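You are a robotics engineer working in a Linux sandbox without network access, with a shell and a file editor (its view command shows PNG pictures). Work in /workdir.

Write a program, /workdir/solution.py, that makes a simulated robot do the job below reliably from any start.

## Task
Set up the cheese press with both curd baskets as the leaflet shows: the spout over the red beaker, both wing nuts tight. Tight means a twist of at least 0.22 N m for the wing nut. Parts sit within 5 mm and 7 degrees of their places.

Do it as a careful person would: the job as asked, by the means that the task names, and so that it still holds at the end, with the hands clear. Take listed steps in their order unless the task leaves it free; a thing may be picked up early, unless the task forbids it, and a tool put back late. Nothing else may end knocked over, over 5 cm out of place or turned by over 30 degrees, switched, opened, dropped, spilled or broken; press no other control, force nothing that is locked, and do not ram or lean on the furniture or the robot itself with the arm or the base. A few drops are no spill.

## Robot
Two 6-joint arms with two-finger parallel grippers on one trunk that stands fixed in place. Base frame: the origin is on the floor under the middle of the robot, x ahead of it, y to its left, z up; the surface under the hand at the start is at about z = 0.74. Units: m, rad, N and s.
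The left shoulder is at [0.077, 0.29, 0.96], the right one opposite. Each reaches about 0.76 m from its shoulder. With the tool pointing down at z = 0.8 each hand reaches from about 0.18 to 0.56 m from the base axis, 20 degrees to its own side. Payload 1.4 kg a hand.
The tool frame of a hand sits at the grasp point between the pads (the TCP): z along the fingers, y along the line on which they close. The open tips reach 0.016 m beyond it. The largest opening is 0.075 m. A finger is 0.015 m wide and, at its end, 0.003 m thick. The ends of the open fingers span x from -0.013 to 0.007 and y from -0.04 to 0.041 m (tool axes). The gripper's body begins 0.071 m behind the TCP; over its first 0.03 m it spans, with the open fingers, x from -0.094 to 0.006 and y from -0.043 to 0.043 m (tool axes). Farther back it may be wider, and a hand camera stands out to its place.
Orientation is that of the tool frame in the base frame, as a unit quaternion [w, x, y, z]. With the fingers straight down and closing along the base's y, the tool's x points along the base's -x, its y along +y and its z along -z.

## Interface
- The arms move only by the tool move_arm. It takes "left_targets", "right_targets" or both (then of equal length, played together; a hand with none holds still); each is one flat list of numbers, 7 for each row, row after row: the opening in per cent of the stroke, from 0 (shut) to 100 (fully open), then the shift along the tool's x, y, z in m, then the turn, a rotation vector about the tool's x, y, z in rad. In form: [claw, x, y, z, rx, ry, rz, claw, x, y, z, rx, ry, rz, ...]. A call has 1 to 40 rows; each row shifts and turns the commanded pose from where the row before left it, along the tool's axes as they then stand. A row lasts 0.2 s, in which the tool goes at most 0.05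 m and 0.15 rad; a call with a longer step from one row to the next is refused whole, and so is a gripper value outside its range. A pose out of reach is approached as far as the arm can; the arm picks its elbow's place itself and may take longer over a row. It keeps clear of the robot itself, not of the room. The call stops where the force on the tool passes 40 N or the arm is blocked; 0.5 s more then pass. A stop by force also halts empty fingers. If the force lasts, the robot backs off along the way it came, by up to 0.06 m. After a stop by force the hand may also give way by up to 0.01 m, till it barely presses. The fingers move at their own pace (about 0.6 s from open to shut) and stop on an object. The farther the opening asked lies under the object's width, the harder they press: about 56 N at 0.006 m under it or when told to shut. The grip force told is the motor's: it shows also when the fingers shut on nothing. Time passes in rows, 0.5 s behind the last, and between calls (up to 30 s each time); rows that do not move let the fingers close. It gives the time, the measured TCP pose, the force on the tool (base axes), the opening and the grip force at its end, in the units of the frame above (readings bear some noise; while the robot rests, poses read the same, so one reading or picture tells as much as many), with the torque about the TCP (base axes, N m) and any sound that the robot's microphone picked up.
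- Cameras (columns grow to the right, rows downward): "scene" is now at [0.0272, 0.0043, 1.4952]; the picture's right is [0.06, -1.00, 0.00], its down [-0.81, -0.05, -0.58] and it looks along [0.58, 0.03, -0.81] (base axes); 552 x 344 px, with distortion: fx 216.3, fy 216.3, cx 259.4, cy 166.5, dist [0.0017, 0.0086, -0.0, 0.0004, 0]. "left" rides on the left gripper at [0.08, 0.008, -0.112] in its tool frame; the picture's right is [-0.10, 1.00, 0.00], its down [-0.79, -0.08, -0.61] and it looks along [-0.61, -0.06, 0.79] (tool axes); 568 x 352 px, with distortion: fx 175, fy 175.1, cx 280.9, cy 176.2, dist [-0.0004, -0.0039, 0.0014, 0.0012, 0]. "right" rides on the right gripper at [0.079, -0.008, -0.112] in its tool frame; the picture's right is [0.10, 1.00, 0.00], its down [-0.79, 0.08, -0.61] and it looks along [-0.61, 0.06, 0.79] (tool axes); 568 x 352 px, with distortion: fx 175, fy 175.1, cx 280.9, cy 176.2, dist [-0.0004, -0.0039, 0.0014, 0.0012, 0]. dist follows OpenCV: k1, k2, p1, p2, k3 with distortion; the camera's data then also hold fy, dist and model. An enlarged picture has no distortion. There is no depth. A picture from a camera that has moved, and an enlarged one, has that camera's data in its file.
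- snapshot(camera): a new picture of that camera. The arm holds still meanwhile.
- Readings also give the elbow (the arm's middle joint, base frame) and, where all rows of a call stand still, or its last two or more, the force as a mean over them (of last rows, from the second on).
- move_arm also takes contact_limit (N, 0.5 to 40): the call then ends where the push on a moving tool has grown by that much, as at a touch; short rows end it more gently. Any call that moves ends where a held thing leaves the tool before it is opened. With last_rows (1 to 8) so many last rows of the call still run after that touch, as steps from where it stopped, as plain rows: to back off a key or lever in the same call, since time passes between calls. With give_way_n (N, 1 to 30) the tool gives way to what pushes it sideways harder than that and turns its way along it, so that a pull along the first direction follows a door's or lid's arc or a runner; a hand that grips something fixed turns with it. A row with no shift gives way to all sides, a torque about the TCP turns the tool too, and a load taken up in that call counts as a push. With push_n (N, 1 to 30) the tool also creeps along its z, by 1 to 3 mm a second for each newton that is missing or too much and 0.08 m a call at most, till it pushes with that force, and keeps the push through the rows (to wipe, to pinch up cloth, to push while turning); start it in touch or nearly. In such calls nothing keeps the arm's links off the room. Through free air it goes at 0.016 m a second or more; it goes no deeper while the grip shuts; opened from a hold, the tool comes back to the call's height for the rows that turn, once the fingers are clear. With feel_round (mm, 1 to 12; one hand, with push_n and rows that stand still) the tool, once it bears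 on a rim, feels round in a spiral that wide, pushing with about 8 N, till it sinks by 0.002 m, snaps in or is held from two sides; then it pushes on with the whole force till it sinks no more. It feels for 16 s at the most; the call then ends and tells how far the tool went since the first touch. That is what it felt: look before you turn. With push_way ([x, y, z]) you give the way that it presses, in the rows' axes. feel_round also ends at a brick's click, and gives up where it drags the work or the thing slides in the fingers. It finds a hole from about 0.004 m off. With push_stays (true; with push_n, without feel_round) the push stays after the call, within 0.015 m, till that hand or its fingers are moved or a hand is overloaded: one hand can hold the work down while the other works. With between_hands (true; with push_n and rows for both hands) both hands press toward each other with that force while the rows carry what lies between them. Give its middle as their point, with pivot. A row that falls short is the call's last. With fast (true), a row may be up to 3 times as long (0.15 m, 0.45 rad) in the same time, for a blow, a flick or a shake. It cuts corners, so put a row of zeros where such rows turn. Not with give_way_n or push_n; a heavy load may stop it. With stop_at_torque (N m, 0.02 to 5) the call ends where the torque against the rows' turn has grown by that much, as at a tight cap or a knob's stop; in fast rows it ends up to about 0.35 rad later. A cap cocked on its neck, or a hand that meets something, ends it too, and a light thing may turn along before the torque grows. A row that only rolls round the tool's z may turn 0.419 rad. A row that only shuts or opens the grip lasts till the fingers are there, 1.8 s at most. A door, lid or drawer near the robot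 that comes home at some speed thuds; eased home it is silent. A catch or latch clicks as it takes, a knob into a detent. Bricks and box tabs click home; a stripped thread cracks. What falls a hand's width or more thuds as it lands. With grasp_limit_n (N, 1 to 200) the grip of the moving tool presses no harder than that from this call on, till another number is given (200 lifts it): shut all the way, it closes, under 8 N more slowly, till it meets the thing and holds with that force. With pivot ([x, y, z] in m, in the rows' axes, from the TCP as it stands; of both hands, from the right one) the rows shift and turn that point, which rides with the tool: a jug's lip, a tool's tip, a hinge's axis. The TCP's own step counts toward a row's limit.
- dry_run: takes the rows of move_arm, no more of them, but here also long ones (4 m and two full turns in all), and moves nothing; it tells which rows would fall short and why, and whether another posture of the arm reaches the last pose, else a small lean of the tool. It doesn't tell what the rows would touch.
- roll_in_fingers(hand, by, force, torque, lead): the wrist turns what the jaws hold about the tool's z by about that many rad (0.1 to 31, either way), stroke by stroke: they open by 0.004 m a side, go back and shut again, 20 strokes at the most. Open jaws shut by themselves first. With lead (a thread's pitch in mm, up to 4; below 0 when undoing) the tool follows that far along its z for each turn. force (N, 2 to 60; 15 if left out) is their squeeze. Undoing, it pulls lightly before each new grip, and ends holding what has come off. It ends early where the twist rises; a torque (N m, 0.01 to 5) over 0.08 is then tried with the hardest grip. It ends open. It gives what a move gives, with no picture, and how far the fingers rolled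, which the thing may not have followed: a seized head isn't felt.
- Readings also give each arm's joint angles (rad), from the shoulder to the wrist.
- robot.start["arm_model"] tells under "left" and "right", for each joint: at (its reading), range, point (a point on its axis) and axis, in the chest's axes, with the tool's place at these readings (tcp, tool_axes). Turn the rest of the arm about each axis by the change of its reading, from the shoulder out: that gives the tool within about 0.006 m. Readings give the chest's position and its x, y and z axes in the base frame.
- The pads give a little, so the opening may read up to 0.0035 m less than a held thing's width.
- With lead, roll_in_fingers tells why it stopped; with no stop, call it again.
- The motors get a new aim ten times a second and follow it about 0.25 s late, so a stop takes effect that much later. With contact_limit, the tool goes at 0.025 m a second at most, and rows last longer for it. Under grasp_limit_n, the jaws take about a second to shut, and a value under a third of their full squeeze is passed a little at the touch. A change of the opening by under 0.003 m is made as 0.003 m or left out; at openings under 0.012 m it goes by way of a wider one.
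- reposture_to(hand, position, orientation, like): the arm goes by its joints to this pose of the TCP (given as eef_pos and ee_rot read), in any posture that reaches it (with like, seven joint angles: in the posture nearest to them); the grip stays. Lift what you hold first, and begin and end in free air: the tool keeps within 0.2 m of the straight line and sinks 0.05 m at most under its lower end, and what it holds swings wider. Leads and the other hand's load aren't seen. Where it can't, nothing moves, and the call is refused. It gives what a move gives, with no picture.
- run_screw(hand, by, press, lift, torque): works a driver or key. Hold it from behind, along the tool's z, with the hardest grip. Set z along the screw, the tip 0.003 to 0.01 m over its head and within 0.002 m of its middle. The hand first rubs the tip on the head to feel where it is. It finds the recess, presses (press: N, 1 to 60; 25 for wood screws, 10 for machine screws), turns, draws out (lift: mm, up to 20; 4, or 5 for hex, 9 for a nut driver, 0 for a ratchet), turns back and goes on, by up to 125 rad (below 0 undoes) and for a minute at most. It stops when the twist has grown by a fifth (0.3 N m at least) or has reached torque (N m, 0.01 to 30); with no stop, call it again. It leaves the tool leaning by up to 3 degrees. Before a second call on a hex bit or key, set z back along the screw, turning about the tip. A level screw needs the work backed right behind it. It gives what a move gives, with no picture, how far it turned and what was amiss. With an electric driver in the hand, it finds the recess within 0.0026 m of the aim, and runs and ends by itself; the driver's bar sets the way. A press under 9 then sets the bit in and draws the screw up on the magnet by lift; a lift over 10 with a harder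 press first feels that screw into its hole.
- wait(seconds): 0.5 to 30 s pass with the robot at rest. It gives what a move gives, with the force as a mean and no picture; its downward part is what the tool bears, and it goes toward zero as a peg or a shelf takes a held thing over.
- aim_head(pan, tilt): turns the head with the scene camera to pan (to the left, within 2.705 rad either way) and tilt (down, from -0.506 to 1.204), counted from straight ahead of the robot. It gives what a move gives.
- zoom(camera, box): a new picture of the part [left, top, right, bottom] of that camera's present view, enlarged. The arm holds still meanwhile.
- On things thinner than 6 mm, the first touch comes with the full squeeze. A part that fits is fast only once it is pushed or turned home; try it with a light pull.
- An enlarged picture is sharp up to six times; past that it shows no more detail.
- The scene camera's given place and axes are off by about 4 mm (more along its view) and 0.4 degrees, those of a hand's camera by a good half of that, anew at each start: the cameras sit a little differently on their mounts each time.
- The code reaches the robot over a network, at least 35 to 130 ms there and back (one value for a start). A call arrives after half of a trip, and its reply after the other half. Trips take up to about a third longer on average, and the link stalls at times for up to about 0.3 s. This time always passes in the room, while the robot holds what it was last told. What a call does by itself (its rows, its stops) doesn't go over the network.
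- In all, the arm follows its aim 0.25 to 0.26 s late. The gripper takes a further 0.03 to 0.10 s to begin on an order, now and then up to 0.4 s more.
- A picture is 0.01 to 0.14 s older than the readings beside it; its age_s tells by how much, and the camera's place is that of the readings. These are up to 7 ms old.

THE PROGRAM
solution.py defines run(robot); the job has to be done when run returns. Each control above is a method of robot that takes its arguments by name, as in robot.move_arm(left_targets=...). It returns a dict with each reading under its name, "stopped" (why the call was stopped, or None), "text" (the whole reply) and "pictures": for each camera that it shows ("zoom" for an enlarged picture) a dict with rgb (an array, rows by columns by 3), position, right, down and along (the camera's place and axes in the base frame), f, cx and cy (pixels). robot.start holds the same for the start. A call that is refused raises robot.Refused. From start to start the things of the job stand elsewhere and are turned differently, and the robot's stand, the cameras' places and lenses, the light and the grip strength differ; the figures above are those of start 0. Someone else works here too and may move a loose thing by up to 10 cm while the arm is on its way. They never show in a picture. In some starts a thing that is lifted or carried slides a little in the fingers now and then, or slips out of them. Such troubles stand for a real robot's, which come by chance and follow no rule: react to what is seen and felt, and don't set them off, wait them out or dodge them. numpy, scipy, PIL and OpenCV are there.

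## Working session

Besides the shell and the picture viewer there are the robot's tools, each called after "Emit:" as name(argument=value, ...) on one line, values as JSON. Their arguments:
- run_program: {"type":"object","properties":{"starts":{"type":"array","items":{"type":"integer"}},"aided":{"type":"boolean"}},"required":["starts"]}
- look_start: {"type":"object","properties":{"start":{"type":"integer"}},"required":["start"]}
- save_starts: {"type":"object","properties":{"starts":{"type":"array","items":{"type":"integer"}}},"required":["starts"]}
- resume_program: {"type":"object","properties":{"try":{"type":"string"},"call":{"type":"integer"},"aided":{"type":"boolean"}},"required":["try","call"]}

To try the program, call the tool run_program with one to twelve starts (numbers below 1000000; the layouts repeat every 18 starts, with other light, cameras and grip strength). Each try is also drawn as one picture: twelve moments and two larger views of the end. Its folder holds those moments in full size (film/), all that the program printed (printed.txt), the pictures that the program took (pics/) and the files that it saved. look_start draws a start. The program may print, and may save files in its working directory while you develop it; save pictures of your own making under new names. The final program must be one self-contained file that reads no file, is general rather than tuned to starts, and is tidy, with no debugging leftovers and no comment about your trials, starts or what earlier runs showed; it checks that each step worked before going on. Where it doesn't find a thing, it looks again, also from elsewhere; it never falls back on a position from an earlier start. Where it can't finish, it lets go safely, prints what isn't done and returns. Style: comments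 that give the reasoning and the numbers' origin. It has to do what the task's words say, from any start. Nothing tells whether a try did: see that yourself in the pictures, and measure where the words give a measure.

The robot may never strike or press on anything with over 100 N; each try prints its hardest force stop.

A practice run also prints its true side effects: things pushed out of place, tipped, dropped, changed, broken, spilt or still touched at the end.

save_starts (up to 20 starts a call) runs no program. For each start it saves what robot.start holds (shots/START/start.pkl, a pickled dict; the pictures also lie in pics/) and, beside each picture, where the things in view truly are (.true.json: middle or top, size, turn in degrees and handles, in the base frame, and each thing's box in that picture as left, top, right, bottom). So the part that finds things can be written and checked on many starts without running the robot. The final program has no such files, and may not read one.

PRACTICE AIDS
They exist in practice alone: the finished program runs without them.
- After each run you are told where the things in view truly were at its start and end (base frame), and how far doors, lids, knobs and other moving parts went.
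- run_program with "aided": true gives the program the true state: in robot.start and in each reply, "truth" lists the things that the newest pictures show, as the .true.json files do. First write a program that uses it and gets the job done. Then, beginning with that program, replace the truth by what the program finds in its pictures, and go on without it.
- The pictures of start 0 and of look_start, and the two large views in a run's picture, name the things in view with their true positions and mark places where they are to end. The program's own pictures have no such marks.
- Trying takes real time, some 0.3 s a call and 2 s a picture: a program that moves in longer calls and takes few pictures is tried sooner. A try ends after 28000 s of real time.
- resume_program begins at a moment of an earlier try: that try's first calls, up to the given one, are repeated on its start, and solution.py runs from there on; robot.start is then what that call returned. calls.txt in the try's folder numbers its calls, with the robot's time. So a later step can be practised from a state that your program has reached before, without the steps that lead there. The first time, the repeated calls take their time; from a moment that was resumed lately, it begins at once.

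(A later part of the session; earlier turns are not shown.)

```bash
cd /workdir; cat src/s4_arm.py src/s5_vision.py
```

```text
# ---------------------------------------------------------------------------- arms
# Links and ranges are those of robot.start["arm_model"], counted alike for both arms, and with
# the third, fourth and fifth joint at zero when the forearm is level and the tool points down.

UPPER_ARM, FOREARM, FOREARM_KINK, WRIST_DROP, SHOULDER_OUT = 0.264, 0.245, 0.06, 0.074, 0.02
DOWN = spin(Y, np.pi)
WRIST_TO_TOOL = shift([-0.044, 0, -0.1663]) @ DOWN
LINKS = shift([[0, 0, 0], [SHOULDER_OUT, 0, 0], [0, 0, UPPER_ARM], [FOREARM, 0, FOREARM_KINK],
               [0, 0, -WRIST_DROP], [0, 0, 0]])
AXES = (Z, Y, Y, Y, X, Z)
# The elbow is straight at -1.33; it is kept bent a little, where it still sets the reach well.
LOWEST = np.array([-2.58, -1.535, -1.15, -3.106, -1.535, -2.059])
HIGHEST = np.array([2.58, 2.059, 1.483, -0.035, 1.535, 2.059])
LEVERS = np.array([0.45, 0.45, 0.35, 0.2, 0.17, 0.08])     # the hand's way per radian, roughly
STROKE = 0.075


def link_poses(foot, joints):
    """The six links' poses and the tool's, for one set of joint angles or many."""
    poses = [foot]
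    for index, (link, axis) in enumerate(zip(LINKS, AXES)):
        poses.append(poses[-1] @ link @ spin(axis, joints[..., index]))
    return poses[1:] + [poses[-1] @ WRIST_TO_TOOL]


def joints_for(foot, tool):
    """The joint angles for tool poses; out of reach, the elbow comes out straight."""
    wrist = inverse(foot) @ tool @ inverse(WRIST_TO_TOOL)
    swing = np.arctan2(wrist[..., 1, 3], wrist[..., 0, 3])
    wrist = spin(Z, -swing) @ wrist
    pitch = np.arctan2(wrist[..., 0, 2], wrist[..., 2, 2])
    side = -np.arcsin(np.clip(wrist[..., 1, 2], -1, 1))
    roll = heading(spin(X, -side) @ spin(Y, -pitch) @ wrist)
    out = wrist[..., 0, 3] - SHOULDER_OUT + WRIST_DROP * np.sin(pitch)
    up = wrist[..., 2, 3] + WRIST_DROP * np.cos(pitch)
    span, forearm = np.hypot(out, up), np.hypot(FOREARM, FOREARM_KINK)
    cosine = (UPPER_ARM ** 2 + span ** 2 - forearm ** 2) / (2 * UPPER_ARM * span)
    shoulder = np.arctan2(out, up) - np.arccos(np.clip(cosine, -1, 1))
    slope = np.arctan2(FOREARM_KINK, FOREARM) - np.arctan2(
        up - UPPER_ARM * np.cos(shoulder), out - UPPER_ARM * np.sin(shoulder))
    return np.stack([swing, shoulder, slope - shoulder, pitch - slope, side, roll], -1)


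def leeway(joints):
    """How far the joints are from the ends of their ranges; negative beyond them."""
    return np.minimum(joints - LOWEST, HIGHEST - joints).min(-1)


def travel_cost(start, end):
    return length((end - start) * LEVERS)


def sag_pattern(joints):
    """How gravity's bending of the joints varies with the posture, for five unknown amounts."""
    slope = joints[..., 1] + joints[..., 2]
    pitch = slope + joints[..., 3]
    pattern = np.zeros(joints.shape + (5,))
    pattern[..., 1, 0] = np.sin(joints[..., 1])
    pattern[..., 1, 1] = pattern[..., 2, 2] = np.cos(slope)
    pattern[..., 3, 3] = np.sin(pitch)
    pattern[..., 4, 4] = np.sin(joints[..., 4]) * np.cos(pitch)
    return pattern


def finger_balls():
    """Balls (x, y, z, radius) that fill the finger on the +y side when the hand is shut.

    In pictures the finger is a wedge: one edge straight at x = 7 mm, the other slanting.
    """
    balls = []
    for z in (14.5, 9, 3, -5, -14, -25, -37, -50, -62):
        radius = np.interp(z, [-55, -14, 16], [24, 6.5, 3]) / 2
        back = np.interp(z, [-56, -45, -30, -5, 16], [-94, -66, -47, -24, -8]) + radius
        count = int((7 - radius - back) / (5 + radius)) + 2
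        balls += [(x, radius, z, radius) for x in np.linspace(back, 7 - radius, count)]
    return np.array(balls) * MM


FINGER = finger_balls()
# The gripper's body, its motor, the camera's stalk and the camera, in the tool's axes.
PALM = np.array([(x, y, -80, 17) for x in (-80, -56, -32, -8) for y in (-30, 0, 30)]
                + [(-44, 0, z, 33) for z in (-110, -140)]
                + [(x, 0, -128, 9) for x in (0, 20, 40, 60)] + [(91, 0, -126, 22)]) * MM
# Wrist, forearm and upper arm, by the number of the link that they ride on.  The shoulder can
# hide things but not hit them, so its balls are apart.
LIMBS = [(3, np.array([(0, 0, -74, 40), (65, 0, -70, 42), (40, 0, -20, 38)]) * MM),
         (2, np.array([(x, 0, 55, 45) for x in (40, 90, 140, 195, 245)]) * MM),
         (1, np.array([(0, 0, z, 50) for z in (198, 264)]) * MM)]
SHOULDER = [(1, np.array([(0, 0, z, 55) for z in (0, 66, 132)]) * MM)]
# The fingertips' corners in the tool's axes, and the middle of the pads just behind them.
TIP_CORNERS = np.array([(7, 0, 16), (-8, 0, 16)]) * MM
PAD = np.array([0, 0, 9]) * MM
PLAY = np.array([1.5, 1.5, 1.5, 2.5, 2.5, 2.5]) * 1e-3   # backlash and flex, per joint


def hand_balls(width):
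    finger = FINGER + [0, width / 2, 0, 0]
    return np.concatenate([finger, finger * [1, -1, 1, 1], PALM])


class Arm:
    """One arm: what its readings mean, and how to move it.

    The true joint angles are the readings plus an offset, sag and play; the foot is off too.
    All poses that go in and out are true ones.
    """

    def __init__(self, robot, belief, side):
        self.robot, self.belief, self.side = robot, belief, side
        self.sign = 1 if side == 'left' else -1
        self.foot = shift([0.06, 0.3 * self.sign, 0.96])
        self.errors = np.zeros(20)
        self.offset, self.sag, self.foot_error, self.play = np.split(self.errors, [6, 11, 14])
        self.slots = belief.enrol(self, np.r_[[1 * DEG] * 3, [3.5 * DEG] * 3, [0.004] * 5,
                                              [12 * MM] * 3, PLAY])
        self.joints = None
        self.read(robot.start)
        self.command = self.reading     # the pose last commanded, in the readings' terms
        self.lead = np.zeros(6)         # added to the joints' aim, to make up for friction
        self.opening = self.width
        self.held = None

    def read(self, reply):
        w, x, y, z = reply[self.side + '_ee_rot']
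        reading = shift(reply[self.side + '_eef_pos'])
        reading[:3, :3] = Rotation.from_quat([x, y, z, w]).as_matrix()
        self.width = reply[self.side + '_width']
        self.squeeze = reply[self.side + '_grasp_force']
        self.stand_at(reading)

    def stand_at(self, reading):
        """Takes a new reading.  What is known of the play is lost over about a radian's travel."""
        joints = joints_for(self.foot, reading)
        if self.joints is not None:
            keep = np.exp(-length(joints - self.joints))
            self.play *= keep
            self.belief.fade(slice(self.slots.stop - 6, self.slots.stop), keep,
                             PLAY * np.sqrt(1 - keep ** 2))
        self.reading, self.joints = reading, joints

    def bend(self, joints):
        return self.offset + self.play + sag_pattern(joints) @ self.sag

    def links(self, joints):
        return link_poses(shift(self.foot_error) @ self.foot, joints + self.bend(joints))

    def solve(self, tool):
        """The joint readings at which the tool truly has these poses."""
        joints = joints_for(shift(self.foot_error) @ self.foot, tool)
        return joints - self.bend(joints - self.offset)

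    def pose(self):
        return self.links(self.joints)[-1]

    def jacobian(self):
        screws = np.stack([adjoint(link)[:, 3 + axis]
                           for link, axis in zip(self.links(self.joints), AXES)], 1)
        jacobian = np.zeros((6, len(self.belief.cov)))
        jacobian[:, self.slots] = np.hstack([screws, screws @ sag_pattern(self.joints),
                                             np.eye(6, 3), screws])
        return jacobian

    def correct(self, step):
        self.errors += step

    def balls(self, joints, width, limbs=LIMBS):
        """Centres and radii of the balls that fill the hand and the arm."""
        links = self.links(joints)
        groups = [(links[-1], hand_balls(width))] + [(links[i], balls) for i, balls in limbs]
        return (np.concatenate([carry(pose, balls[:, :3]) for pose, balls in groups], -2),
                np.concatenate([balls[:, 3] for _, balls in groups]))

    def send(self, joints, **options):
        """Plays these joint readings as rows.  A stop by force or a block is a trouble."""
        poses = link_poses(self.foot, np.asarray(joints) + self.lead)[-1]
        for first in range(0, len(poses), 40):
            part = poses[first:first + 40]
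            steps = gap(np.concatenate([[self.command], part[:-1]]), part)
            rows = np.insert(steps, 0, 100 * np.clip(self.opening / STROKE, 0, 1), 1)
            reply = self.robot.move_arm(**{self.side + '_targets': rows.ravel().tolist()},
                                        **options)
            self.command = part[-1]
            self.read(reply)
            if reply['stopped']:
                self.command = self.reading
                self.lead[:] = 0
                raise Trouble(f'the {self.side} arm was {reply["stopped"]}')

    def aim(self):
        """The joint readings that were last asked for."""
        return joints_for(self.foot, self.command) - self.lead

    def follow(self, path, stride):
        """Moves through joint readings, with at most stride (one value a leg) to a row."""
        path = np.concatenate([[self.aim()], path])
        tools = link_poses(self.foot, path)[-1]
        legs = gap(tools[:-1], tools[1:])
        rows = np.maximum(length(legs[:, :3]) / stride, length(legs[:, 3:]) / np.minimum(
            0.12, 10 * np.asarray(stride)))
        clock = np.r_[0, np.cumsum(rows + 1e-9)]
        ticks = np.linspace(0, clock[-1], int(clock[-1]) + 2)[1:]
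        self.send(np.stack([np.interp(ticks, clock, angles) for angles in path.T], 1))

    def glide(self, tool, stride=8 * MM):
        """Moves the tool in a straight line."""
        start = self.links(self.aim())[-1]
        step = gap(start, tool)
        count = int(length(step[:3]) / 0.01 + length(step[3:]) / 0.05) + 1
        path = self.solve(start @ nudge(np.outer(np.arange(1, count + 1) / count, step)))
        if leeway(path[-1]) < -0.02:
            raise Trouble(f'the {self.side} arm cannot reach that far')
        self.follow(path, stride)

    def miss(self, tool, point):
        """From where the point (tool axes) is to where it would be with the tool at this pose."""
        return carry(tool, point) - carry(self.pose(), point)

    def steer(self, tool, point, onward=0.0):
        """One step of aiming past friction: takes up most of the sideways and turning miss.

        The height is left alone, so that the aim does not wind up against what bears the tool.
        """
        level = rise(self.miss(tool, point)[2]) @ self.pose()
        self.lead += 0.7 * (self.solve(tool) - self.solve(level))
        self.lead = self.lead.clip(-0.03, 0.03)     # friction holds a joint 0.015 rad off at most
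        self.send([self.solve(rise(onward) @ tool)])

    def settle(self, tool, point=PAD, within=0.5 * MM, tries=6):
        """Moves to the pose and steers till the point is over its place."""
        self.glide(tool)
        for _ in range(tries):
            turn = length(gap(self.pose(), tool)[3:])
            if length(self.miss(tool, point)[:2]) < within and turn < 15 * within:
                break
            self.steer(tool, point)

    def lower(self, tool, point=PAD, stride=3 * MM, push=4 * MM):
        """Sinks to the pose, steering on the way, unless something bears the tool first.

        That shows as lag, at about 0.75 N a millimetre; it ends when the lag has grown by push.
        Returns how far above its place the point has stayed.
        """
        aim = carry(self.links(self.aim())[-1], point)[2] - carry(tool, point)[2]
        above = -self.miss(tool, point)[2]
        free_lag = max(above - aim, 0)
        while above > 0.5 * MM and above - aim < free_lag + push:
            step = np.clip(above, 1 * MM, stride)
            self.steer(rise(aim) @ tool, point, -step)
            aim, before, above = aim - step, above, -self.miss(tool, point)[2]
            if before - above > 0.7 * step:
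                free_lag = above - aim
        return above

    def grip(self, opening, **options):
        """Opens or shuts the fingers where they are, and waits for them."""
        self.opening = opening
        self.send([self.aim()] * 2, **options)


# ---------------------------------------------------------------------------- vision

DIRECTIONS = 8      # edge directions that the rough search tells apart
RANDOM = np.random.default_rng(0)   # all searches draw from this, so a run can be repeated


def camera_pose(data):
    pose = shift(data['position'])
    axes = np.array([data['right'], data['down'], data['along']], float).T
    pose[:3, :3] = Rotation.from_matrix(axes).as_matrix()
    return pose


class Camera(Frame):
    """The scene camera, or the one on an arm.  The mounts' doubts are those of the task."""

    def __init__(self, robot, belief, data, arm=None):
        self.robot, self.arm = robot, arm
        self.name = arm.side if arm else 'scene'
        self.f, self.centre = data['f'], np.array([data['cx'], data['cy']])
        self.size = np.array(data['rgb'].shape[1::-1])
        if arm:
            self.mount = (shift([0.0795, 0.00777 * arm.sign, -0.112])
                          @ spin(Z, (90 + 5.58 * arm.sign) * DEG) @ spin(X, -37.73 * DEG))
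            # The pictures' places and the tool's readings differ by a constant millimetre.
            self.bias = shift((arm.reading @ self.mount - camera_pose(data))[:3, 3])
            super().__init__(belief, arm, self.mount, sigmas(2, 3, 0.25, 0.25))
        else:
            super().__init__(belief, None, camera_pose(data), sigmas(4, 6, 0.4, 0.4))

    def pixels(self, points):
        """Where points of the base frame lie in the plain view; those behind it lie far off."""
        local = carry(inverse(self.pose()), points)
        return self.f * local[..., :2] / local[..., 2:].clip(0.01) + self.centre

    def enlarge(self, low, high):
        """A picture of the view's part between these pixels, as large as is still of use."""
        least = 1 / 4 if self.arm else 1 / 6
        low, high = np.clip([low, high], 0, self.size)
        half = self.size * np.clip(((high - low) / self.size).max(), least, 1) / 2
        middle = np.clip((low + high) / 2, half, self.size - half)
        corners = [int(round(value)) for value in (*(middle - half), *(middle + half))]
        data = self.robot.zoom(camera=self.name, box=corners)['pictures']['zoom']
        if self.arm:
            self.arm.stand_at(self.bias @ camera_pose(data) @ inverse(self.mount))
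        return Picture(self, data['rgb'], data['f'], (data['cx'], data['cy']))


class Picture:
    """An undistorted picture, with the edge measures that fitting needs."""

    def __init__(self, camera, rgb, f, centre):
        self.camera, self.rgb, self.f, self.centre = camera, rgb, f, np.array(centre)
        self.size = np.array(rgb.shape[1::-1])
        self.smooth = cv2.GaussianBlur(rgb.astype(np.float32), (0, 0), 0.8)
        self.slopes = [cv2.Sobel(self.smooth, -1, *order, scale=1 / 8)
                       for order in ((1, 0), (0, 1))]
        # An edge counts half where its slope is three times the picture's usual one.
        self.knee = max(3, 3 * np.median(length(self.slopes[0][::4, ::4])))
        self.pyramid = []

    def project(self, points):
        """Pixels of points that are given in the camera's axes."""
        return self.f * points[..., :2] / points[..., 2:].clip(0.01) + self.centre

    def inside(self, pixels, border=4):
        return np.all((pixels > border) & (pixels < self.size - 1 - border), -1)

    def strength(self, slope):
        return slope ** 2 / (slope ** 2 + self.knee ** 2)

    def edge_map(self, level):
        """For each direction: the strongest edge across it within 2 ** level pixels or so."""
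        if not self.pyramid:
            dx, dy = self.slopes
            xx, xy, yy = (np.einsum('...i,...i->...', a, b) for a, b in ((dx, dx), (dx, dy),
                                                                          (dy, dy)))
            power = self.strength(np.sqrt(xx + yy))
            normal = np.arctan2(2 * xy, xx - yy) / 2
            self.pyramid.append(np.stack([
                power * np.cos(normal - np.float32(k * np.pi / DIRECTIONS)) ** 6
                for k in range(DIRECTIONS)], -1))
        while len(self.pyramid) <= level:
            self.pyramid.append(cv2.dilate(self.pyramid[-1], np.ones((3, 3)))[::2, ::2].copy())
        return cv2.GaussianBlur(self.pyramid[level], (3, 3), 0)

    def nearest_edges(self, pixels, normals, reach):
        """How far along each normal the best edge lies, and how strong it is."""
        steps = np.arange(-reach - 1, reach + 1.1, 0.5)
        profile = 0
        for aside in (-1.5, 0, 1.5):
            grid = ((pixels + aside * normals[:, ::-1] * [1, -1])[:, None]
                    + steps[:, None] * normals[:, None]).astype(np.float32)
            profile = profile + cv2.remap(self.smooth, grid, None, cv2.INTER_LINEAR,
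                                          borderMode=cv2.BORDER_REPLICATE) / 3
        slope = length(profile[:, 2:] - profile[:, :-2])
        before, here, after, steps = slope[:, :-2], slope[:, 1:-1], slope[:, 2:], steps[2:-2]
        peaks = (here >= before) & (here > after)
        merit = peaks * np.sqrt(here.clip(0, 8 * self.knee)) * np.exp(-(steps / reach) ** 2)
        best = np.arange(len(pixels)), merit.argmax(1)
        curve = np.minimum(before[best] - 2 * here[best] + after[best], -1e-6)
        offset = steps[best[1]] + (0.25 * (before[best] - after[best]) / curve).clip(-0.5, 0.5)
        return offset, self.strength(here[best]) * peaks[best]


class Fit:
    """Fits a model's visible edge points to a picture, near an expected pose."""

    def __init__(self, picture, expected, doubt, outline):
        self.picture, self.expected = picture, expected
        self.doubt = doubt + np.eye(6) * 1e-12
        self.prior = np.linalg.inv(self.doubt)
        self.points, self.tangents, self.edges = outline
        self.distance = np.median(carry(expected, self.points)[:, 2])
        # The models are good to about 0.15 mm, the edges' places to under a pixel.
        self.blur = np.hypot(0.6, 0.15 * MM * picture.f / self.distance)
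        trials = [self.refine(pose) for pose in self.rough_poses()]
        _, self.score, self.pose = max(trials, key=lambda trial: trial[0])

    def linearise(self, pose):
        """The points' pixels, the edges' normals, and the pixels' change for a small step."""
        local = carry(pose, self.points)
        pixels = self.picture.project(local)
        slope = np.concatenate([np.broadcast_to(np.eye(2), (len(local), 2, 2)),
                                -local[:, :2, None] / local[:, 2:, None]], 2)
        slope = (slope * (self.picture.f / local[:, 2:, None])) @ pose[:3, :3]
        along = (slope @ self.tangents[..., None])[..., 0]
        normals = along[:, ::-1] * [-1, 1] / (length(along)[:, None] + 1e-9)
        return pixels, normals, np.concatenate([slope, np.cross(self.points[:, None], slope)], 2)

    def rough_poses(self):
        """Draws poses from the doubt and narrows them down on ever finer edge maps."""
        pixels, normals, moves = (part[::len(self.points) // 120 + 1]
                                  for part in self.linearise(self.expected))
        across = np.einsum('ni,nij->nj', normals, moves)
        stiffness = across.T @ across / len(across)
        direction = np.round(np.arctan2(normals[:, 1], normals[:, 0]) * DIRECTIONS / np.pi)
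        spread = np.sqrt(np.trace(stiffness @ self.doubt))
        steps = np.zeros((1, 6))
        scatter = 2 * self.doubt
        for level in range(int(np.clip(np.log2(spread / 3 + 1e-9), 0, 4)), -1, -1):
            fresh = RANDOM.normal(size=(1500, 6)) @ np.linalg.cholesky(scatter).T
            steps = np.concatenate([steps, steps[np.arange(1500) % len(steps)] + fresh])
            strengths = self.picture.edge_map(level)
            at = np.rint((pixels + np.einsum('nij,kj->kni', moves, steps, optimize=True))
                         / 2 ** level).astype(int).clip(0, np.array(strengths.shape[1::-1]) - 1)
            merit = strengths[at[..., 1], at[..., 0], direction.astype(int) % DIRECTIONS].mean(1)
            ranked = steps[np.argsort(self.penalty(steps) - merit)[:300]]
            kept = []
            while len(ranked) and len(kept) < (12 if level else 5):
                kept.append(ranked[0])
                apart = ranked - ranked[0]
                ranked = ranked[((apart @ stiffness) * apart).sum(1) > (1.5 * 2 ** level) ** 2]
            steps = np.array(kept)
            scatter = np.linalg.inv(self.prior / 2 + stiffness / (0.8 * 2 ** level) ** 2)
        return self.expected @ nudge(np.concatenate([steps, np.zeros((1, 6))]))

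    def penalty(self, steps):
        """A pose five standard deviations off has to match a twentieth of its edges better."""
        return 0.002 * ((steps @ self.prior) * steps).sum(-1)

    def residuals(self, pose, reach):
        pixels, normals, moves = self.linearise(pose)
        offset, strength = self.picture.nearest_edges(pixels, normals, reach)
        return np.einsum('ni,nij->nj', normals, moves), offset, strength

    def refine(self, pose):
        for reach in (5, 4, 3, 3):
            jacobian, offset, strength = self.residuals(pose, reach)
            so_far, step = gap(self.expected, pose), np.zeros(6)
            for _ in range(4):
                miss = (offset - jacobian @ step) / (self.blur * reach / 3)
                weighted = jacobian.T * (strength / (1 + miss ** 2) ** 1.5)
                step = np.linalg.solve(weighted @ jacobian + self.prior,
                                       weighted @ offset - self.prior @ so_far)
            pose = pose @ nudge(step)
        score = np.mean(strength * np.exp(-0.5 * ((offset - jacobian @ step) / self.blur) ** 2))
        return score - self.penalty(gap(self.expected, pose)), score, pose

    def evidence(self):
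        """Information and pull at the fitted pose.

        Each edge as a whole may lie off by the blur, and no fit is trusted below 0.1 mm and
        0.1 degrees; without that, hundreds of points would claim far too much.
        """
        jacobian, offset, strength = self.residuals(self.pose, 3)
        weight = strength / (1 + (offset / self.blur) ** 2) ** 1.5 / 0.6 ** 2
        both = np.column_stack([jacobian, offset])
        member = self.edges == np.unique(self.edges)[:, None]
        sums = member @ (both * weight[:, None])
        normal = (both.T * weight) @ both - sums.T / (member @ weight + 2 / self.blur ** 2) @ sums
        floor = np.diag(sigmas(0.1, 0.1, 0.1, 0.1) ** 2)
        capped = np.linalg.solve(np.eye(6) + normal[:6, :6] @ floor, normal[:6])
        return capped[:, :6], capped[:, 6]
```

```bash
cd /workdir; cat src/s6_world.py src/s7_grasps.py src/s9_job.py
```

```text
# ---------------------------------------------------------------------------- world

FAR = 0.05      # clearances are told apart only up to here


class World:
    """The belief with its members: looking at things, and keeping clear of them."""

    def __init__(self, robot):
        self.robot = robot
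        self.belief = Belief()
        self.arms = [Arm(robot, self.belief, side) for side in ('left', 'right')]
        for arm in self.arms:
            arm.camera = Camera(robot, self.belief, robot.start['pictures'][arm.side], arm)
        # With the head set so, the whole table is in view; it stays, so its errors stay too.
        robot.aim_head(pan=0.1, tilt=0.9)
        self.scene = Camera(robot, self.belief, robot.snapshot(camera='scene')['pictures']['scene'])
        self.things = []
        self.add(CHASSIS, rise(TABLE), sigmas(0, 0, 0, 0))

    def add(self, model, pose, sigma):
        self.things.append(Thing(self.belief, model, pose, sigma))
        return self.things[-1]

    def hidden(self, points, eye, ignore=(), arms=None):
        """Which points are hidden from the eye, by things or by the arms."""
        hidden = np.zeros(len(points), bool)
        rays = points - eye
        reach = length(rays)
        rays /= reach[:, None]

        def crossed(centres, radii):
            along = (rays @ (centres - eye).T).clip(0, reach[:, None])
            return length(eye + along[..., None] * rays[:, None] - centres) < radii

        for arm in self.arms if arms is None else arms:
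            centres, radii = arm.balls(arm.joints, arm.width, LIMBS + SHOULDER)
            others = length(centres - eye) > 0.04   # not the camera's own case and stalk
            hidden |= crossed(centres[others], radii[others] + 2.5 * MM).any(1)
        for thing in self.things:
            pose, model = thing.pose(), thing.model
            if thing not in ignore and crossed(carry(pose, model.middle)[None], model.radius).any():
                back = inverse(pose)
                hidden |= model.hides(carry(back, points), carry(back, eye))
        return hidden

    def outline(self, camera, thing):
        """The thing's edge points that the camera should see, and the share that this is."""
        pose, eye = thing.pose(), camera.pose()[:3, 3]
        outline = thing.model.outline(carry(inverse(pose), eye))
        points = carry(pose, outline[0])
        pixels = camera.pixels(points)
        seen = np.all((pixels > 0) & (pixels < camera.size), 1) & ~self.hidden(points, eye, [thing])
        return [part[seen] for part in outline], seen.mean()

    def look(self, camera, things, around=None):
        """Takes one picture of the things, or of the points given, and learns from it.

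        Returns each thing's score (the share of its edges found), or None if it is out of view.
        """
        if around is None:
            around = np.concatenate([carry(thing.pose(), self.outline(camera, thing)[0][0])
                                     for thing in things])
        if len(around) < 2:
            return [None] * len(things)
        pixels = camera.pixels(around)
        doubt = self.belief.doubt(camera, things[0])
        margin = 3 + 2 * camera.f * np.sqrt(np.trace(doubt[:3, :3])) / length(
            around.mean(0) - camera.pose()[:3, 3])
        picture = camera.enlarge(pixels.min(0) - margin, pixels.max(0) + margin)
        return [self.recognise(picture, thing) for thing in things]

    def fit(self, picture, thing):
        outline, _ = self.outline(picture.camera, thing)
        expected, _ = self.belief.relative(picture.camera, thing)
        inside = picture.inside(picture.project(carry(expected, outline[0])))
        if inside.sum() < 25:
            return None
        return Fit(picture, expected, self.belief.doubt(picture.camera, thing),
                   [part[inside] for part in outline])

    def recognise(self, picture, thing):
        fit = self.fit(picture, thing)
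        if fit and fit.score > FOUND:
            self.belief.fuse(picture.camera, thing, fit.pose, *fit.evidence())
        return fit and fit.score

    def clearance(self, centres, radii, things):
        """For each row of balls: the least distance to these things, up to FAR."""
        least = np.full(centres.shape[:-1], FAR) + radii
        for thing in things:
            pose, model = thing.pose(), thing.model
            near = length(centres - carry(pose, model.middle)) < model.radius + least
            if near.any():
                distance = model.distance(carry(inverse(pose), centres[near]))
                least[near] = np.minimum(least[near], distance)
        return (least - radii).min(-1)

    def room(self, arm, joints, width):
        """Clearance of the arm and of what it holds, in each of these postures."""
        centres, radii = arm.balls(joints, width)
        if arm.held:
            load = arm.held.model.hull
            centres = np.concatenate([centres, carry(arm.links(joints)[-1] @ arm.held.local,
                                                     load)], 1)
            radii = np.r_[radii, np.full(len(load), 2 * MM)]
        room = self.clearance(centres, radii, [t for t in self.things if t is not arm.held])
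        room = np.minimum(room, (centres[..., 2] - radii).min(1) - TABLE)
        other = self.arms[arm is self.arms[0]]
        for centre, radius in zip(*(part[2 * len(FINGER) - 1::2]
                                    for part in other.balls(other.joints, other.width, LIMBS + SHOULDER))):
            if length(centres[:, 0] - centre).min() < 0.45:
                room = np.minimum(room, (length(centres - centre) - radii).min(1) - radius - 0.02)
        return room

    def route(self, arm, goal):
        """Postures from here to the goal and the room at each, by a tree from either end."""
        width = arm.width if arm.held else max(arm.width, arm.opening)
        ends = np.array([arm.aim(), goal])
        end_room = self.room(arm, ends, width)
        lean = tilt(arm.links(ends)[-1] @ arm.held.local).max() if arm.held else None

        def passable(joints):
            # Near the ends there cannot be more room than at them.
            eased = end_room - 2 * MM + 0.12 * travel_cost(joints[:, None], ends)
            good = self.room(arm, joints, width) > np.minimum(wanted * MM, eased.min(1))
            if arm.held:
                good &= tilt(arm.links(joints)[-1] @ arm.held.local) < lean + 15 * DEG
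            return good

        def between(a, b):
            return np.linspace(a, b, int(travel_cost(a, b) / 0.012) + 2)[1:]

        def joined(a, b):
            return passable(between(a, b)[::4]).all() and passable(between(a, b)).all()

        trees = [[ends[0]]], [[ends[1]]]    # each entry is a chain of postures from that end
        for wanted in (25, 25, 18, 12, 12, 8, 8):
            fresh = self.waypoints(arm, ends)
            fresh = fresh[passable(fresh)][:40]
            for node in [goal, *fresh[travel_cost(fresh[:, None], ends).sum(1).argsort()]]:
                chains = []
                for tree in trees:
                    nearest = sorted(tree[1:], key=lambda chain: travel_cost(chain[-1], node))
                    chain = next((c for c in tree[:1] + nearest[:3] if joined(c[-1], node)), None)
                    if chain:
                        tree.append(chain + [node])
                        chains.append(chain)
                if len(chains) == 2:
                    stops = chains[0] + [node] + chains[1][::-1]
                    path = np.concatenate([between(a, b) for a, b in zip(stops, stops[1:])])
                    return path, self.room(arm, path, width)
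        raise Trouble(f'the {arm.side} arm finds no free way')

    def waypoints(self, arm, ends, count=400):
        """Random postures above and between the ends, which keep a load level."""
        tools = arm.links(ends)[-1][RANDOM.integers(2, size=count)]
        places = arm.links(ends[0] + RANDOM.beta(0.4, 0.4, (count, 1)) * (ends[1] - ends[0]))[-1]
        scatter = RANDOM.uniform(0, 1, count) ** 1.5
        tools = spin(Z, RANDOM.normal(0, 1.2 * scatter)) @ tools
        if not arm.held:
            tools = tools @ spin(Y, RANDOM.normal(0, 0.6 * scatter))
        tools[:, :3, 3] = places[:, :3, 3] + RANDOM.normal(0, 0.1, (count, 3)) * scatter[:, None]
        tools[:, 2, 3] += RANDOM.uniform(0, 0.25, count)
        # From a tight place the way out is mostly straight up.
        above = rise(RANDOM.uniform(0.01, 0.05) * np.arange(1, 5))[:, None] @ arm.links(ends)[-1]
        joints = arm.solve(np.concatenate([*above, tools]))
        return joints[leeway(joints) > 0.02]

    def travel(self, arm, goal):
        """Takes the arm to a tool pose or to joint readings, slower where there is less room."""
        goal = arm.solve(goal) if np.ndim(goal) == 2 else np.asarray(goal, float)
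        arm.lead[:] = 0
        path, room = self.route(arm, goal)
        # The arm cuts corners by about a third of a row, as it follows 0.25 s late.
        arm.follow(path, np.clip(0.8 * room, 8 * MM, 30 * MM if arm.held else 40 * MM))


FOUND = 0.4

# ---------------------------------------------------------------------------- grasps
# A tool that points straight down reaches only 0.4 m at the rods' height, so every pinch comes
# in many leans about its closing line, which stays level.

LEANS = np.arange(-30, 61, 10) * DEG
HOVER = 0.04    # the hand comes and goes by this much straight up


class Pinch:
    """A family of grasps on one kind of part, as tool poses in the part's axes.

    tools has one row for each turn that leaves the part looking the same, so a part taken by
    one entry of a column may be set down by any other.
    """

    def __init__(self, model, tools, symmetry, widths, opening, force=200, burden=0):
        self.widths, self.opening = np.multiply(widths, MM), opening * MM
        self.force, self.burden = force, burden
        balls = hand_balls(self.opening)
        tools = tools.reshape(-1, 4, 4)
        free = [(model.distance(carry(tool, balls[:, :3])) - balls[:, 3]).min() > 1 * MM
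                for tool in tools]
        self.turns = spin(Z, np.arange(symmetry) * 2 * np.pi / symmetry)
        self.tools = self.turns[:, None] @ tools[free]


def pinches_at(places, floor, headings=(0,)):
    """Tool poses over the places (mm), with the fingers' lowest corner at the floor's height."""
    leaning = spin(Y, -LEANS) @ DOWN @ shift(-PAD)
    leaning = rise(floor * MM - carry(leaning, TIP_CORNERS)[..., 2].min(1)) @ leaning
    places = shift([(x * MM, y * MM, 0) for x, y in places])
    return places[:, None, None] @ spin(Z, np.multiply(headings, DEG))[:, None] @ leaning


def rim_pinch(model, radius, floor, symmetry=36, **options):
    tools = pinches_at([(0, radius)], floor, (0, 180))
    if symmetry == 1:
        tools = spin(Z, np.arange(0, 360, 10) * DEG)[:, None, None, None] @ tools
    return Pinch(model, tools, symmetry, (0.3, 8), 18, **options)


NUT_LEANS = np.arange(-130, 131, 10) * DEG
PINCHES = {
    BEAKER: [Pinch(BEAKER, pinches_at([(0, 0)], 16), 36, (39, 47), 60, force=12),
             rim_pinch(BEAKER, 21, 22, force=15, burden=0.5)],
    TRAY: [rim_pinch(TRAY, 53.6, 6, symmetry=1)],
    PLATE: [rim_pinch(PLATE, 53.6, 13)],
    BASKET: [rim_pinch(BASKET, 46.2, 37)],
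    FOLLOWER: [Pinch(FOLLOWER, pinches_at([(0, 0)], 15), 36, (36, 44), 57)],
    BAR: [Pinch(BAR, pinches_at([(x, 0) for x in (-15, 0, 15)], 4), 2, (30, 37), 52),
          Pinch(BAR, pinches_at([(-50, 0), (-35, 0), (35, 0)], 4), 2, (30, 37), 52, burden=0.5)],
    WASHER: [Pinch(WASHER, pinches_at([(0, 0)], -4), 36, (20, 26), 36, force=20)],
    # Across the wings' tips, from anywhere round that line; or, lying, along the thread.
    NUT: [Pinch(NUT, rise(15.5 * MM) @ spin(Z, np.pi / 2) @ spin(Y, -NUT_LEANS) @ DOWN
                @ shift([0, 0, -12 * MM]), 2, (40, 47), 58, force=30),
          Pinch(NUT, rise(11.5 * MM) @ spin(X, np.pi / 2) @ pinches_at([(0, 0)], -5.5, (0, 180)),
                2, (8, 24), 40, force=30, burden=1)]}


def hand_costs(world, arm, tools, opening, ignore):
    """How awkward each tool pose is, from reach, room and lean; infinite where it will not do."""
    shape, tools = tools.shape[:-2], tools.reshape(-1, 4, 4)
    costs = np.full(len(tools), np.inf)
    joints = arm.solve(np.stack([tools, rise(HOVER) @ tools]))
    slack = leeway(joints).min(0)
    fit = np.flatnonzero(slack > 0.04)
    centres, radii = arm.balls(joints[:, fit], opening)
    # The fingertips are placed to a millimetre; parts farther from them need more room.
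    radii = radii + np.r_[(0.016 - hand_balls(0)[:, 2]) / 20, [0.01] * 10].clip(0, 0.01)
    floor = (centres[0, ..., 2] - radii).min(1) - TABLE
    fit, centres = fit[floor > 0], centres[:, floor > 0]
    room = world.clearance(centres, radii, [t for t in world.things if t is not ignore]).min(0)
    lean = np.arccos(-tools[fit, 2, 2].clip(-1, 1))
    costs[fit] = np.where(room > 1 * MM, 0.06 / slack[fit] + 3 * MM / room.clip(1 * MM)
                          + lean ** 2 + (tools[fit, 2, 0] > 0.1) * 0.3, np.inf)
    return costs.reshape(shape)


class Station:
    """A pose of a part, with the best grasp of each column there, for both arms."""

    def __init__(self, world, thing, pose, arms=None):
        self.pose, self.costs, self.rows = pose, {}, {}
        for arm in arms or world.arms:
            for pinch in PINCHES[thing.model]:
                costs = hand_costs(world, arm, pose @ pinch.tools, pinch.opening, thing)
                self.costs[arm, pinch] = costs.min(0) + pinch.burden / 2
                self.rows[arm, pinch] = costs.argmin(0)


class Carry:
    """The cheapest way to take a part from one station to another in one grasp."""

    def __init__(self, start, end):
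        totals = {key: start.costs[key] + end.costs[key] for key in start.costs if key in end.costs}
        key = self.arm, self.pinch = min(totals, key=lambda key: totals[key].min())
        column = totals[key].argmin()
        self.cost = totals[key][column]
        self.tool = self.pinch.tools[start.rows[key][column], column]
        # The turn about its own axis with which the part arrives.
        self.turn = self.pinch.tools[end.rows[key][column], column] @ inverse(self.tool)
        self.end = end.pose @ self.turn


# ---------------------------------------------------------------------------- the job

class Seat:
    """Where a part is to go: a pose on a support, and how far above it the close fit begins."""

    def __init__(self, support, local, entry=0.0, guides=()):
        self.support, self.local, self.entry, self.guides = support, local, entry, list(guides)

    def pose(self):
        return self.support.pose() @ self.local if self.support else self.local


def level_pose(thing, pose):
    return upright(pose, pose[2, 3])


class Job(World):

    def all(self, model):
        return [thing for thing in self.things if thing.model is model]

    def park(self, arm):
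        """Swings the arm out to its side, where it hides nothing on the table."""
        self.travel(arm, [1.5 * arm.sign, 0, -0.1, -0.3, 0, 0])

    def unfold(self):
        """Raises both hands straight up, then parks them, before anything has been seen."""
        for arm in self.arms:
            raised = arm.joints - [0, 0.5, 0, 0, 0, 0]
            aside = np.r_[1.5 * arm.sign, raised[1:]]
            for goal in (raised, aside, [1.5 * arm.sign, 0, -0.1, -0.3, 0, 0]):
                arm.follow(np.linspace(arm.aim(), goal, 20)[1:], 40 * MM)

    def viewpoints(self, arm, point, distance, room, count=600):
        """Random postures in which the arm's camera looks at the point from about that far."""
        bearing = np.arctan2(*(point - arm.foot[:3, 3])[1::-1])
        tools = (spin(Z, bearing + RANDOM.normal(0, 0.6, count))
                 @ spin(Y, -RANDOM.uniform(-0.3, 0.8, count)) @ DOWN
                 @ spin(Z, RANDOM.normal(0, 0.6, count)))
        # The point is to lie in the picture's upper half, which the hand does not fill.
        sight = RANDOM.normal([0, -0.3, 1], [0.25, 0.15, 0], (count, 3))
        sight *= (distance * RANDOM.uniform(0.8, 1.25, count) / length(sight))[:, None]
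        tools[:, :3, 3] = point - (tools @ arm.camera.local @ shift(sight))[:, :3, 3]
        joints = arm.solve(tools)
        joints = joints[leeway(joints) > 0.08]
        return joints[self.room(arm, joints, arm.opening) > room] if len(joints) else joints

    def calibrate(self, arm):
        """Learns the arm's errors by looking at the press from where they show most."""
        here = arm.joints
        for view in range(6):
            choices = self.viewpoints(arm, carry(self.press.pose(), [0, 0, 0.08]), 0.32,
                                      0.049 if view < 2 else 0.035)[:40]
            worth = []
            for joints in choices:
                here, arm.joints = arm.joints, joints
                doubt = self.belief.doubt(arm.camera, self.press).diagonal()
                seen = self.outline(arm.camera, self.press)[1]
                arm.joints = here
                worth.append(np.sqrt(doubt[:3].sum() + 0.04 * doubt[3:].sum()) * seen ** 2
                             / (1 + travel_cost(here, joints)))
            self.travel(arm, choices[np.argmax(worth)])
            self.look(arm.camera, [self.press])

    def pick_up(self, thing, way):
        arm = way.arm

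        def tool(height):
            return rise(height) @ thing.pose() @ way.tool

        arm.opening = way.pinch.opening
        self.travel(arm, tool(HOVER))
        for height in (HOVER, 0.022):
            arm.settle(tool(height), within=2 * MM)
            if not (self.look(arm.camera, [thing])[0] or 0) > FOUND:
                raise Trouble(f'the {thing.model.name} is not where it was')
        arm.settle(tool(0.018), within=1 * MM)
        if arm.lower(tool(0), stride=5 * MM) > 3 * MM:
            arm.glide(tool(HOVER))
            raise Trouble(f'the fingers met something on their way round the {thing.model.name}')
        arm.grip(0, grasp_limit_n=way.pinch.force)
        if not way.pinch.widths[0] < arm.width < way.pinch.widths[1]:
            arm.grip(way.pinch.opening)
            arm.glide(tool(HOVER))
            raise Trouble(f'the fingers missed the {thing.model.name}')
        thing.put(arm, thing.pose(), sigmas(1.5, 1.5, 3, 0 if len(way.pinch.turns) > 2 else 3))
        arm.held = thing
        arm.glide(rise(HOVER) @ arm.pose())
        self.look(arm.camera, [thing])

    def set_down(self, way, seat):
        arm, thing = way.arm, way.arm.held

        def tool(height):
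            return rise(height) @ seat.pose() @ way.turn @ inverse(thing.local)

        self.travel(arm, tool(seat.entry + 0.025))
        for height in (0.025, 0.008):
            arm.settle(tool(seat.entry + height), thing.local[:3, 3], within=1 * MM)
            thing.loosen(sigmas(0.2, 0.2, 0.3, 0))
            for camera in (arm.camera, self.scene):
                self.look(camera, [thing] + seat.guides, around=np.concatenate([
                    carry(pose, thing.model.hull) for pose in (thing.pose(), seat.pose())]))
        arm.settle(tool(seat.entry + 0.005), thing.local[:3, 3], within=0.4 * MM)
        above = arm.lower(tool(-3 * MM), thing.local[:3, 3]) - 3 * MM
        arm.glide(rise(1 * MM) @ arm.pose())
        pose = thing.pose()
        arm.grip(way.pinch.opening)
        arm.held = None
        thing.put(seat.support and self.press, pose,
                  sigmas(1.5, 1.5, 1.5, 0 if len(way.pinch.turns) > 2 else 2))
        arm.glide(rise(HOVER) @ arm.pose())
        for camera in (arm.camera, self.scene):
            self.look(camera, [thing])
        return above
```

```bash
cd /workdir; cat dev/hooks.py dev/truth.py dev/lib.py dev/plan_test.py solution.py
```

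```text
"""Development harness: call counting, logging of fits, checkpoints."""
from truth import *
import lib,time,os,functools,traceback
class Proxy:
    def __init__(s,robot): s._r=robot;s.n=0;s.start=robot.start;s.Refused=robot.Refused;s.last=robot.start;s.clock=robot.start['clock']
    def __getattr__(s,k):
        if k.startswith('_'): raise AttributeError(k)
        f=getattr(s._r,k)
        def g(**kw):
            r=f(**kw);s.n+=1;s.last=r;s.clock=r.get('clock',s.clock)
            if 'left_eef_pos' in r: s.reading=r
            for line in r.get('text','').splitlines():
                if any(w in line.lower() for w in('sound','heard','thud','click','crack')): say('SOUND',line)
            return r
        return g
    def __getstate__(s): return {'n':s.n}
    def __setstate__(s,d): s.__dict__.update(d)
G={'log':open('log.txt','a') if 'runs' in os.getcwd() else None,'t0':time.time(),'k':0,'fits':[]}
def say(*a): print(f"[{G['robot'].n:4d} {G['robot'].clock:5.0f}s {time.time()-G['t0']:4.0f}]",*a,file=G['log'],flush=True)
def mm(v): return np.round(np.asarray(v)*1e3,1)
def md(g): return f'{mm(g[:3])} {np.degrees(g[3:]).round(1)}'
def overlay(pic,fits):
    im=pic.rgb.copy()
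    for f in fits:
        for T,c in((f.expected,(255,0,255)),(f.pose,(0,255,0))):
            for u in pic.project(carry(T,f.points))[::1 if c[1] else 3]: cv2.circle(im,tuple((u*16).astype(int)),12,c,-1,cv2.LINE_AA,4)
    return im
_fit=World.fit
def fit(self,pic,thing):
    f=_fit(self,pic,thing)
    if not hasattr(pic,'k'): G['k']+=1;pic.k=G['k'];pic.fits=[]
    if f is None: say('  fit',pic.k,pic.camera.name,thing.model.name,'not in view');return f
    g=gap(f.expected,f.pose);pic.fits.append(f);R=thing.pose()[:3,:3]
    say(f'  fit {pic.k} {pic.camera.name} {thing.model.name} n={len(f.points)} sc={f.score:.2f} d={md(np.r_[R@g[:3],R@g[3:]])} chi={np.sqrt(g@f.prior@g):.1f} sig={mm(np.sqrt(f.doubt.diagonal()[:3]))}')
    os.makedirs('fits',exist_ok=True);cv2.imwrite(f'fits/{pic.k:03d}.jpg',overlay(pic,pic.fits)[...,::-1])
    pickle.dump(dict(png=cv2.imencode('.png',pic.rgb)[1],f=pic.f,centre=pic.centre,cam=pic.camera.name,model=thing.model.name,expected=f.expected,pose=f.pose,doubt=f.doubt,outline=(f.points,f.tangents,f.edges),score=f.score,campose=pic.camera.pose(),mount=pic.camera.local,joints=[a.joints for a in self.arms],widths=[a.width for a in self.arms],truth=G['robot'].last.get('truth')),open(f'fits/{pic.k:03d}_{len(pic.fits)}.pkl','wb'))
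    return f
World.fit=fit
def wrap(cls,name,fmt):
    f=getattr(cls,name)
    @functools.wraps(f)
    def g(self,*a,**k):
        r=f(self,*a,**k);say(name,fmt(self,r,*a,**k));return r
    setattr(cls,name,g)
wrap(Arm,'settle',lambda s,r,tool,point=PAD,**k:f'{s.side} miss {mm(s.miss(tool,point))} {np.degrees(length(gap(s.pose(),tool)[3:])):.2f}')
wrap(Arm,'lower',lambda s,r,tool,point=PAD,**k:f'{s.side} above {mm(r)} miss {mm(s.miss(tool,point))} F {G["robot"].last[s.side+"_force"]}')
wrap(Arm,'steer',lambda s,r,tool,point,onward=0:f'      miss {mm(s.miss(rise(onward)@tool,point))} rot {np.degrees(gap(s.pose(),tool)[3:]).round(2)} lead {mm(s.lead)}')
wrap(Arm,'grip',lambda s,r,o,**k:f'{s.side} {mm(o)} -> {mm(s.width)} {s.squeeze}N')
wrap(World,'travel',lambda s,r,arm,goal:f'{arm.side} to {arm.pose()[:3,3].round(3)} q {arm.joints.round(2)}')
def calib(job):
    for a in job.arms: say(a.side,'dq',np.degrees(a.offset).round(1),'sag',mm(a.sag),'foot',mm(a.foot_error),'cam',md(gap(a.camera.mount,a.camera.local)))
def compare(job,only=None):
    G['robot'].snapshot(camera='scene')
    for t in G['robot'].last.get('truth',[]):
        m=NAMES[t['name']]
        if only is not None and m is not only.model or not job.all(m): continue
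        th=min(job.all(m),key=lambda th:length(carry(th.pose(),m.middle)-t['centre']))
        if only in(None,th): say('  truth',m.name,'est-true',mm(carry(th.pose(),m.middle)-t['centre']),'true',t['centre'],'tilt',t['tilt'],'est',np.degrees(tilt(th.pose())).round(1),'yaw',t['yaw'])
def checkpoint(job,name):
    pickle.dump(job,open(f'{name}.pkl','wb'));say('CHECKPOINT',name,'call',job.robot.n)
for _cls in (Model,Pinch):
    def _red(self): 
        for k,v in vars(lib).items():
            if v is self: return (_get,(k,))
        for m,ps in PINCHES.items():
            if self in ps: return (_pinch,(m,ps.index(self)))
    _cls.__reduce__=_red
def _get(k): return getattr(lib,k)
def _pinch(m,i): return PINCHES[m][i]
def begin(robot):
    G['robot']=Proxy(robot);return G['robot']
def resume(robot,path):
    job=pickle.load(open(path,'rb'));n=job.robot.n;job.robot.__init__(robot);job.robot.n=n;G['robot']=job.robot
    for a in job.arms: a.offset,a.sag,a.foot_error,a.play=np.split(a.errors,[6,11,14])
    return job
def seed_from_truth(job,start):
    rng=np.random.default_rng(start)
    for t in layout(start):
        m,T=true_pose(t);rnd=m in(BEAKER,PLATE,BASKET,FOLLOWER,WASHER)
        job.add(m,T,sigmas(2,.3,.3 if m is not NUT else 4,0 if rnd else 1.5))
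    job.press=job.all(PRESS)[0]
def which(robot): return int(os.getcwd().split('start')[-1].split('_')[0])
from lib import *
import json,glob,pickle
NAMES={'press base':PRESS,'whey beaker':BEAKER,'spouted tray':TRAY,'drip plate':PLATE,'curd basket':BASKET,'wooden follower':FOLLOWER,'press bar':BAR,'steel washer':WASHER,'wing nut':NUT,'parts board':BOARD,'leaflet':LEAFLET}
def true_pose(t):
    m=NAMES[t['name']];R=spin(Z,t['yaw']*DEG)
    if m is NUT and t['tilt']>45: R=R@spin(X,np.pi/2)
    mid=m.middle.copy()
    if m is LEAFLET: R=R@spin(Z,np.pi)
    T=shift(t['centre'])@R@shift(-mid)
    if abs(T[2,3]-TABLE)<.0015: T[2,3]=TABLE
    return m,T
def layout(i):
    T={}
    for f in sorted(glob.glob(f'/workdir/shots/{i%18}/pics/*.true.json')):
        for t in json.load(open(f))['things']: T[(t['name'],tuple(t['centre']))]=t
    return list(T.values())
class Fake:
    Refused=ValueError
    def __init__(s,i): s.start=pickle.load(open(f'/workdir/shots/{i}/start.pkl','rb'))
    def aim_head(s,**k): pass
    def snapshot(s,camera): return s.start
"""The sources as one module, with true line numbers."""
import glob as _glob
for _f in sorted(_glob.glob('/workdir/src/s*.py')): exec(compile(open(_f).read(),_f,'exec'))
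np.set_printoptions(suppress=True,linewidth=200,precision=4)
from truth import *
import time,sys
SEATS=[(BEAKER,(0,RING_Y,18)),(TRAY,(0,0,54)),(BASKET,(0,0,56.5)),(FOLLOWER,(0,0,88.5)),(PLATE,(0,0,113.5)),(BASKET,(0,0,123.5)),(FOLLOWER,(0,0,155.5)),(BAR,(0,0,187.5)),(WASHER,(88,0,218)),(WASHER,(-88,0,218)),(NUT,(88,0,220)),(NUT,(-88,0,220))]
for i in range(18):
    t0=time.time();w=World(Fake(i))
    for t in layout(i): w.add(*true_pose(t),sigmas(1,1,1,1))
    press=[t for t in w.things if t.model is PRESS][0];done=[];out=[]
    for m,p in SEATS:
        goal=press.pose()@shift(np.array(p)*MM);best=None
        for th in [t for t in w.things if t.model is m and t not in done]:
            a=Station(w,th,th.pose());b=Station(w,th,goal);c=Carry(a,b)
            if best is None or c.cost<best[0].cost: best=(c,th,a,b)
        c,th,a,b=best;can=lambda s:''.join(sorted({k[0].side[0] for k in s.costs if np.isfinite(s.costs[k].min())}))
        out.append(f"{m.name[:3]}:"+(f"{c.arm.side[0]}{PINCHES[m].index(c.pinch)} {c.cost:.1f} {np.degrees(np.arcsin(-(c.end@c.tool)[2,0])):.0f}" if c.cost<1e9 else f"[{can(a)}>{can(b)}]"))
        th.local=goal;done.append(th)
    print(i,' '.join(out),'%.0fs'%(time.time()-t0))
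import sys;sys.path.insert(0,'/workdir/dev')
from hooks import *
def run(robot):
    job=resume(robot,'/workdir/runs/011_start1/cal.pkl')
    P=job.press;below=P;done=[]
    for m,dz,entry in [(BEAKER,18,3),(TRAY,54,8),(BASKET,2.5,16),(FOLLOWER,32,20),(PLATE,25,7),(BASKET,10,15),(FOLLOWER,32,20)]:
        seat=Seat(below,shift(np.array([0,RING_Y*(m is BEAKER),dz])*MM),entry*MM,[below]+[P]*(below is not P))
        end=Station(job,job.all(m)[0],seat.pose())
        way,th=min([(Carry(Station(job,t,t.pose()),end),t) for t in job.all(m) if t not in done],key=lambda x:x[0].cost)
        say('PART',m.name,way.arm.side,way.cost)
        for a in job.arms:
            if a is not way.arm and abs(a.joints[0])<1.4: job.park(a)
        job.pick_up(th,way);compare(job,th)
        say('above',mm(job.set_down(way,seat)));compare(job,th);done.append(th)
        if m is not BEAKER: below=th
        checkpoint(job,'part%d'%len(done))
    calib(job)
```

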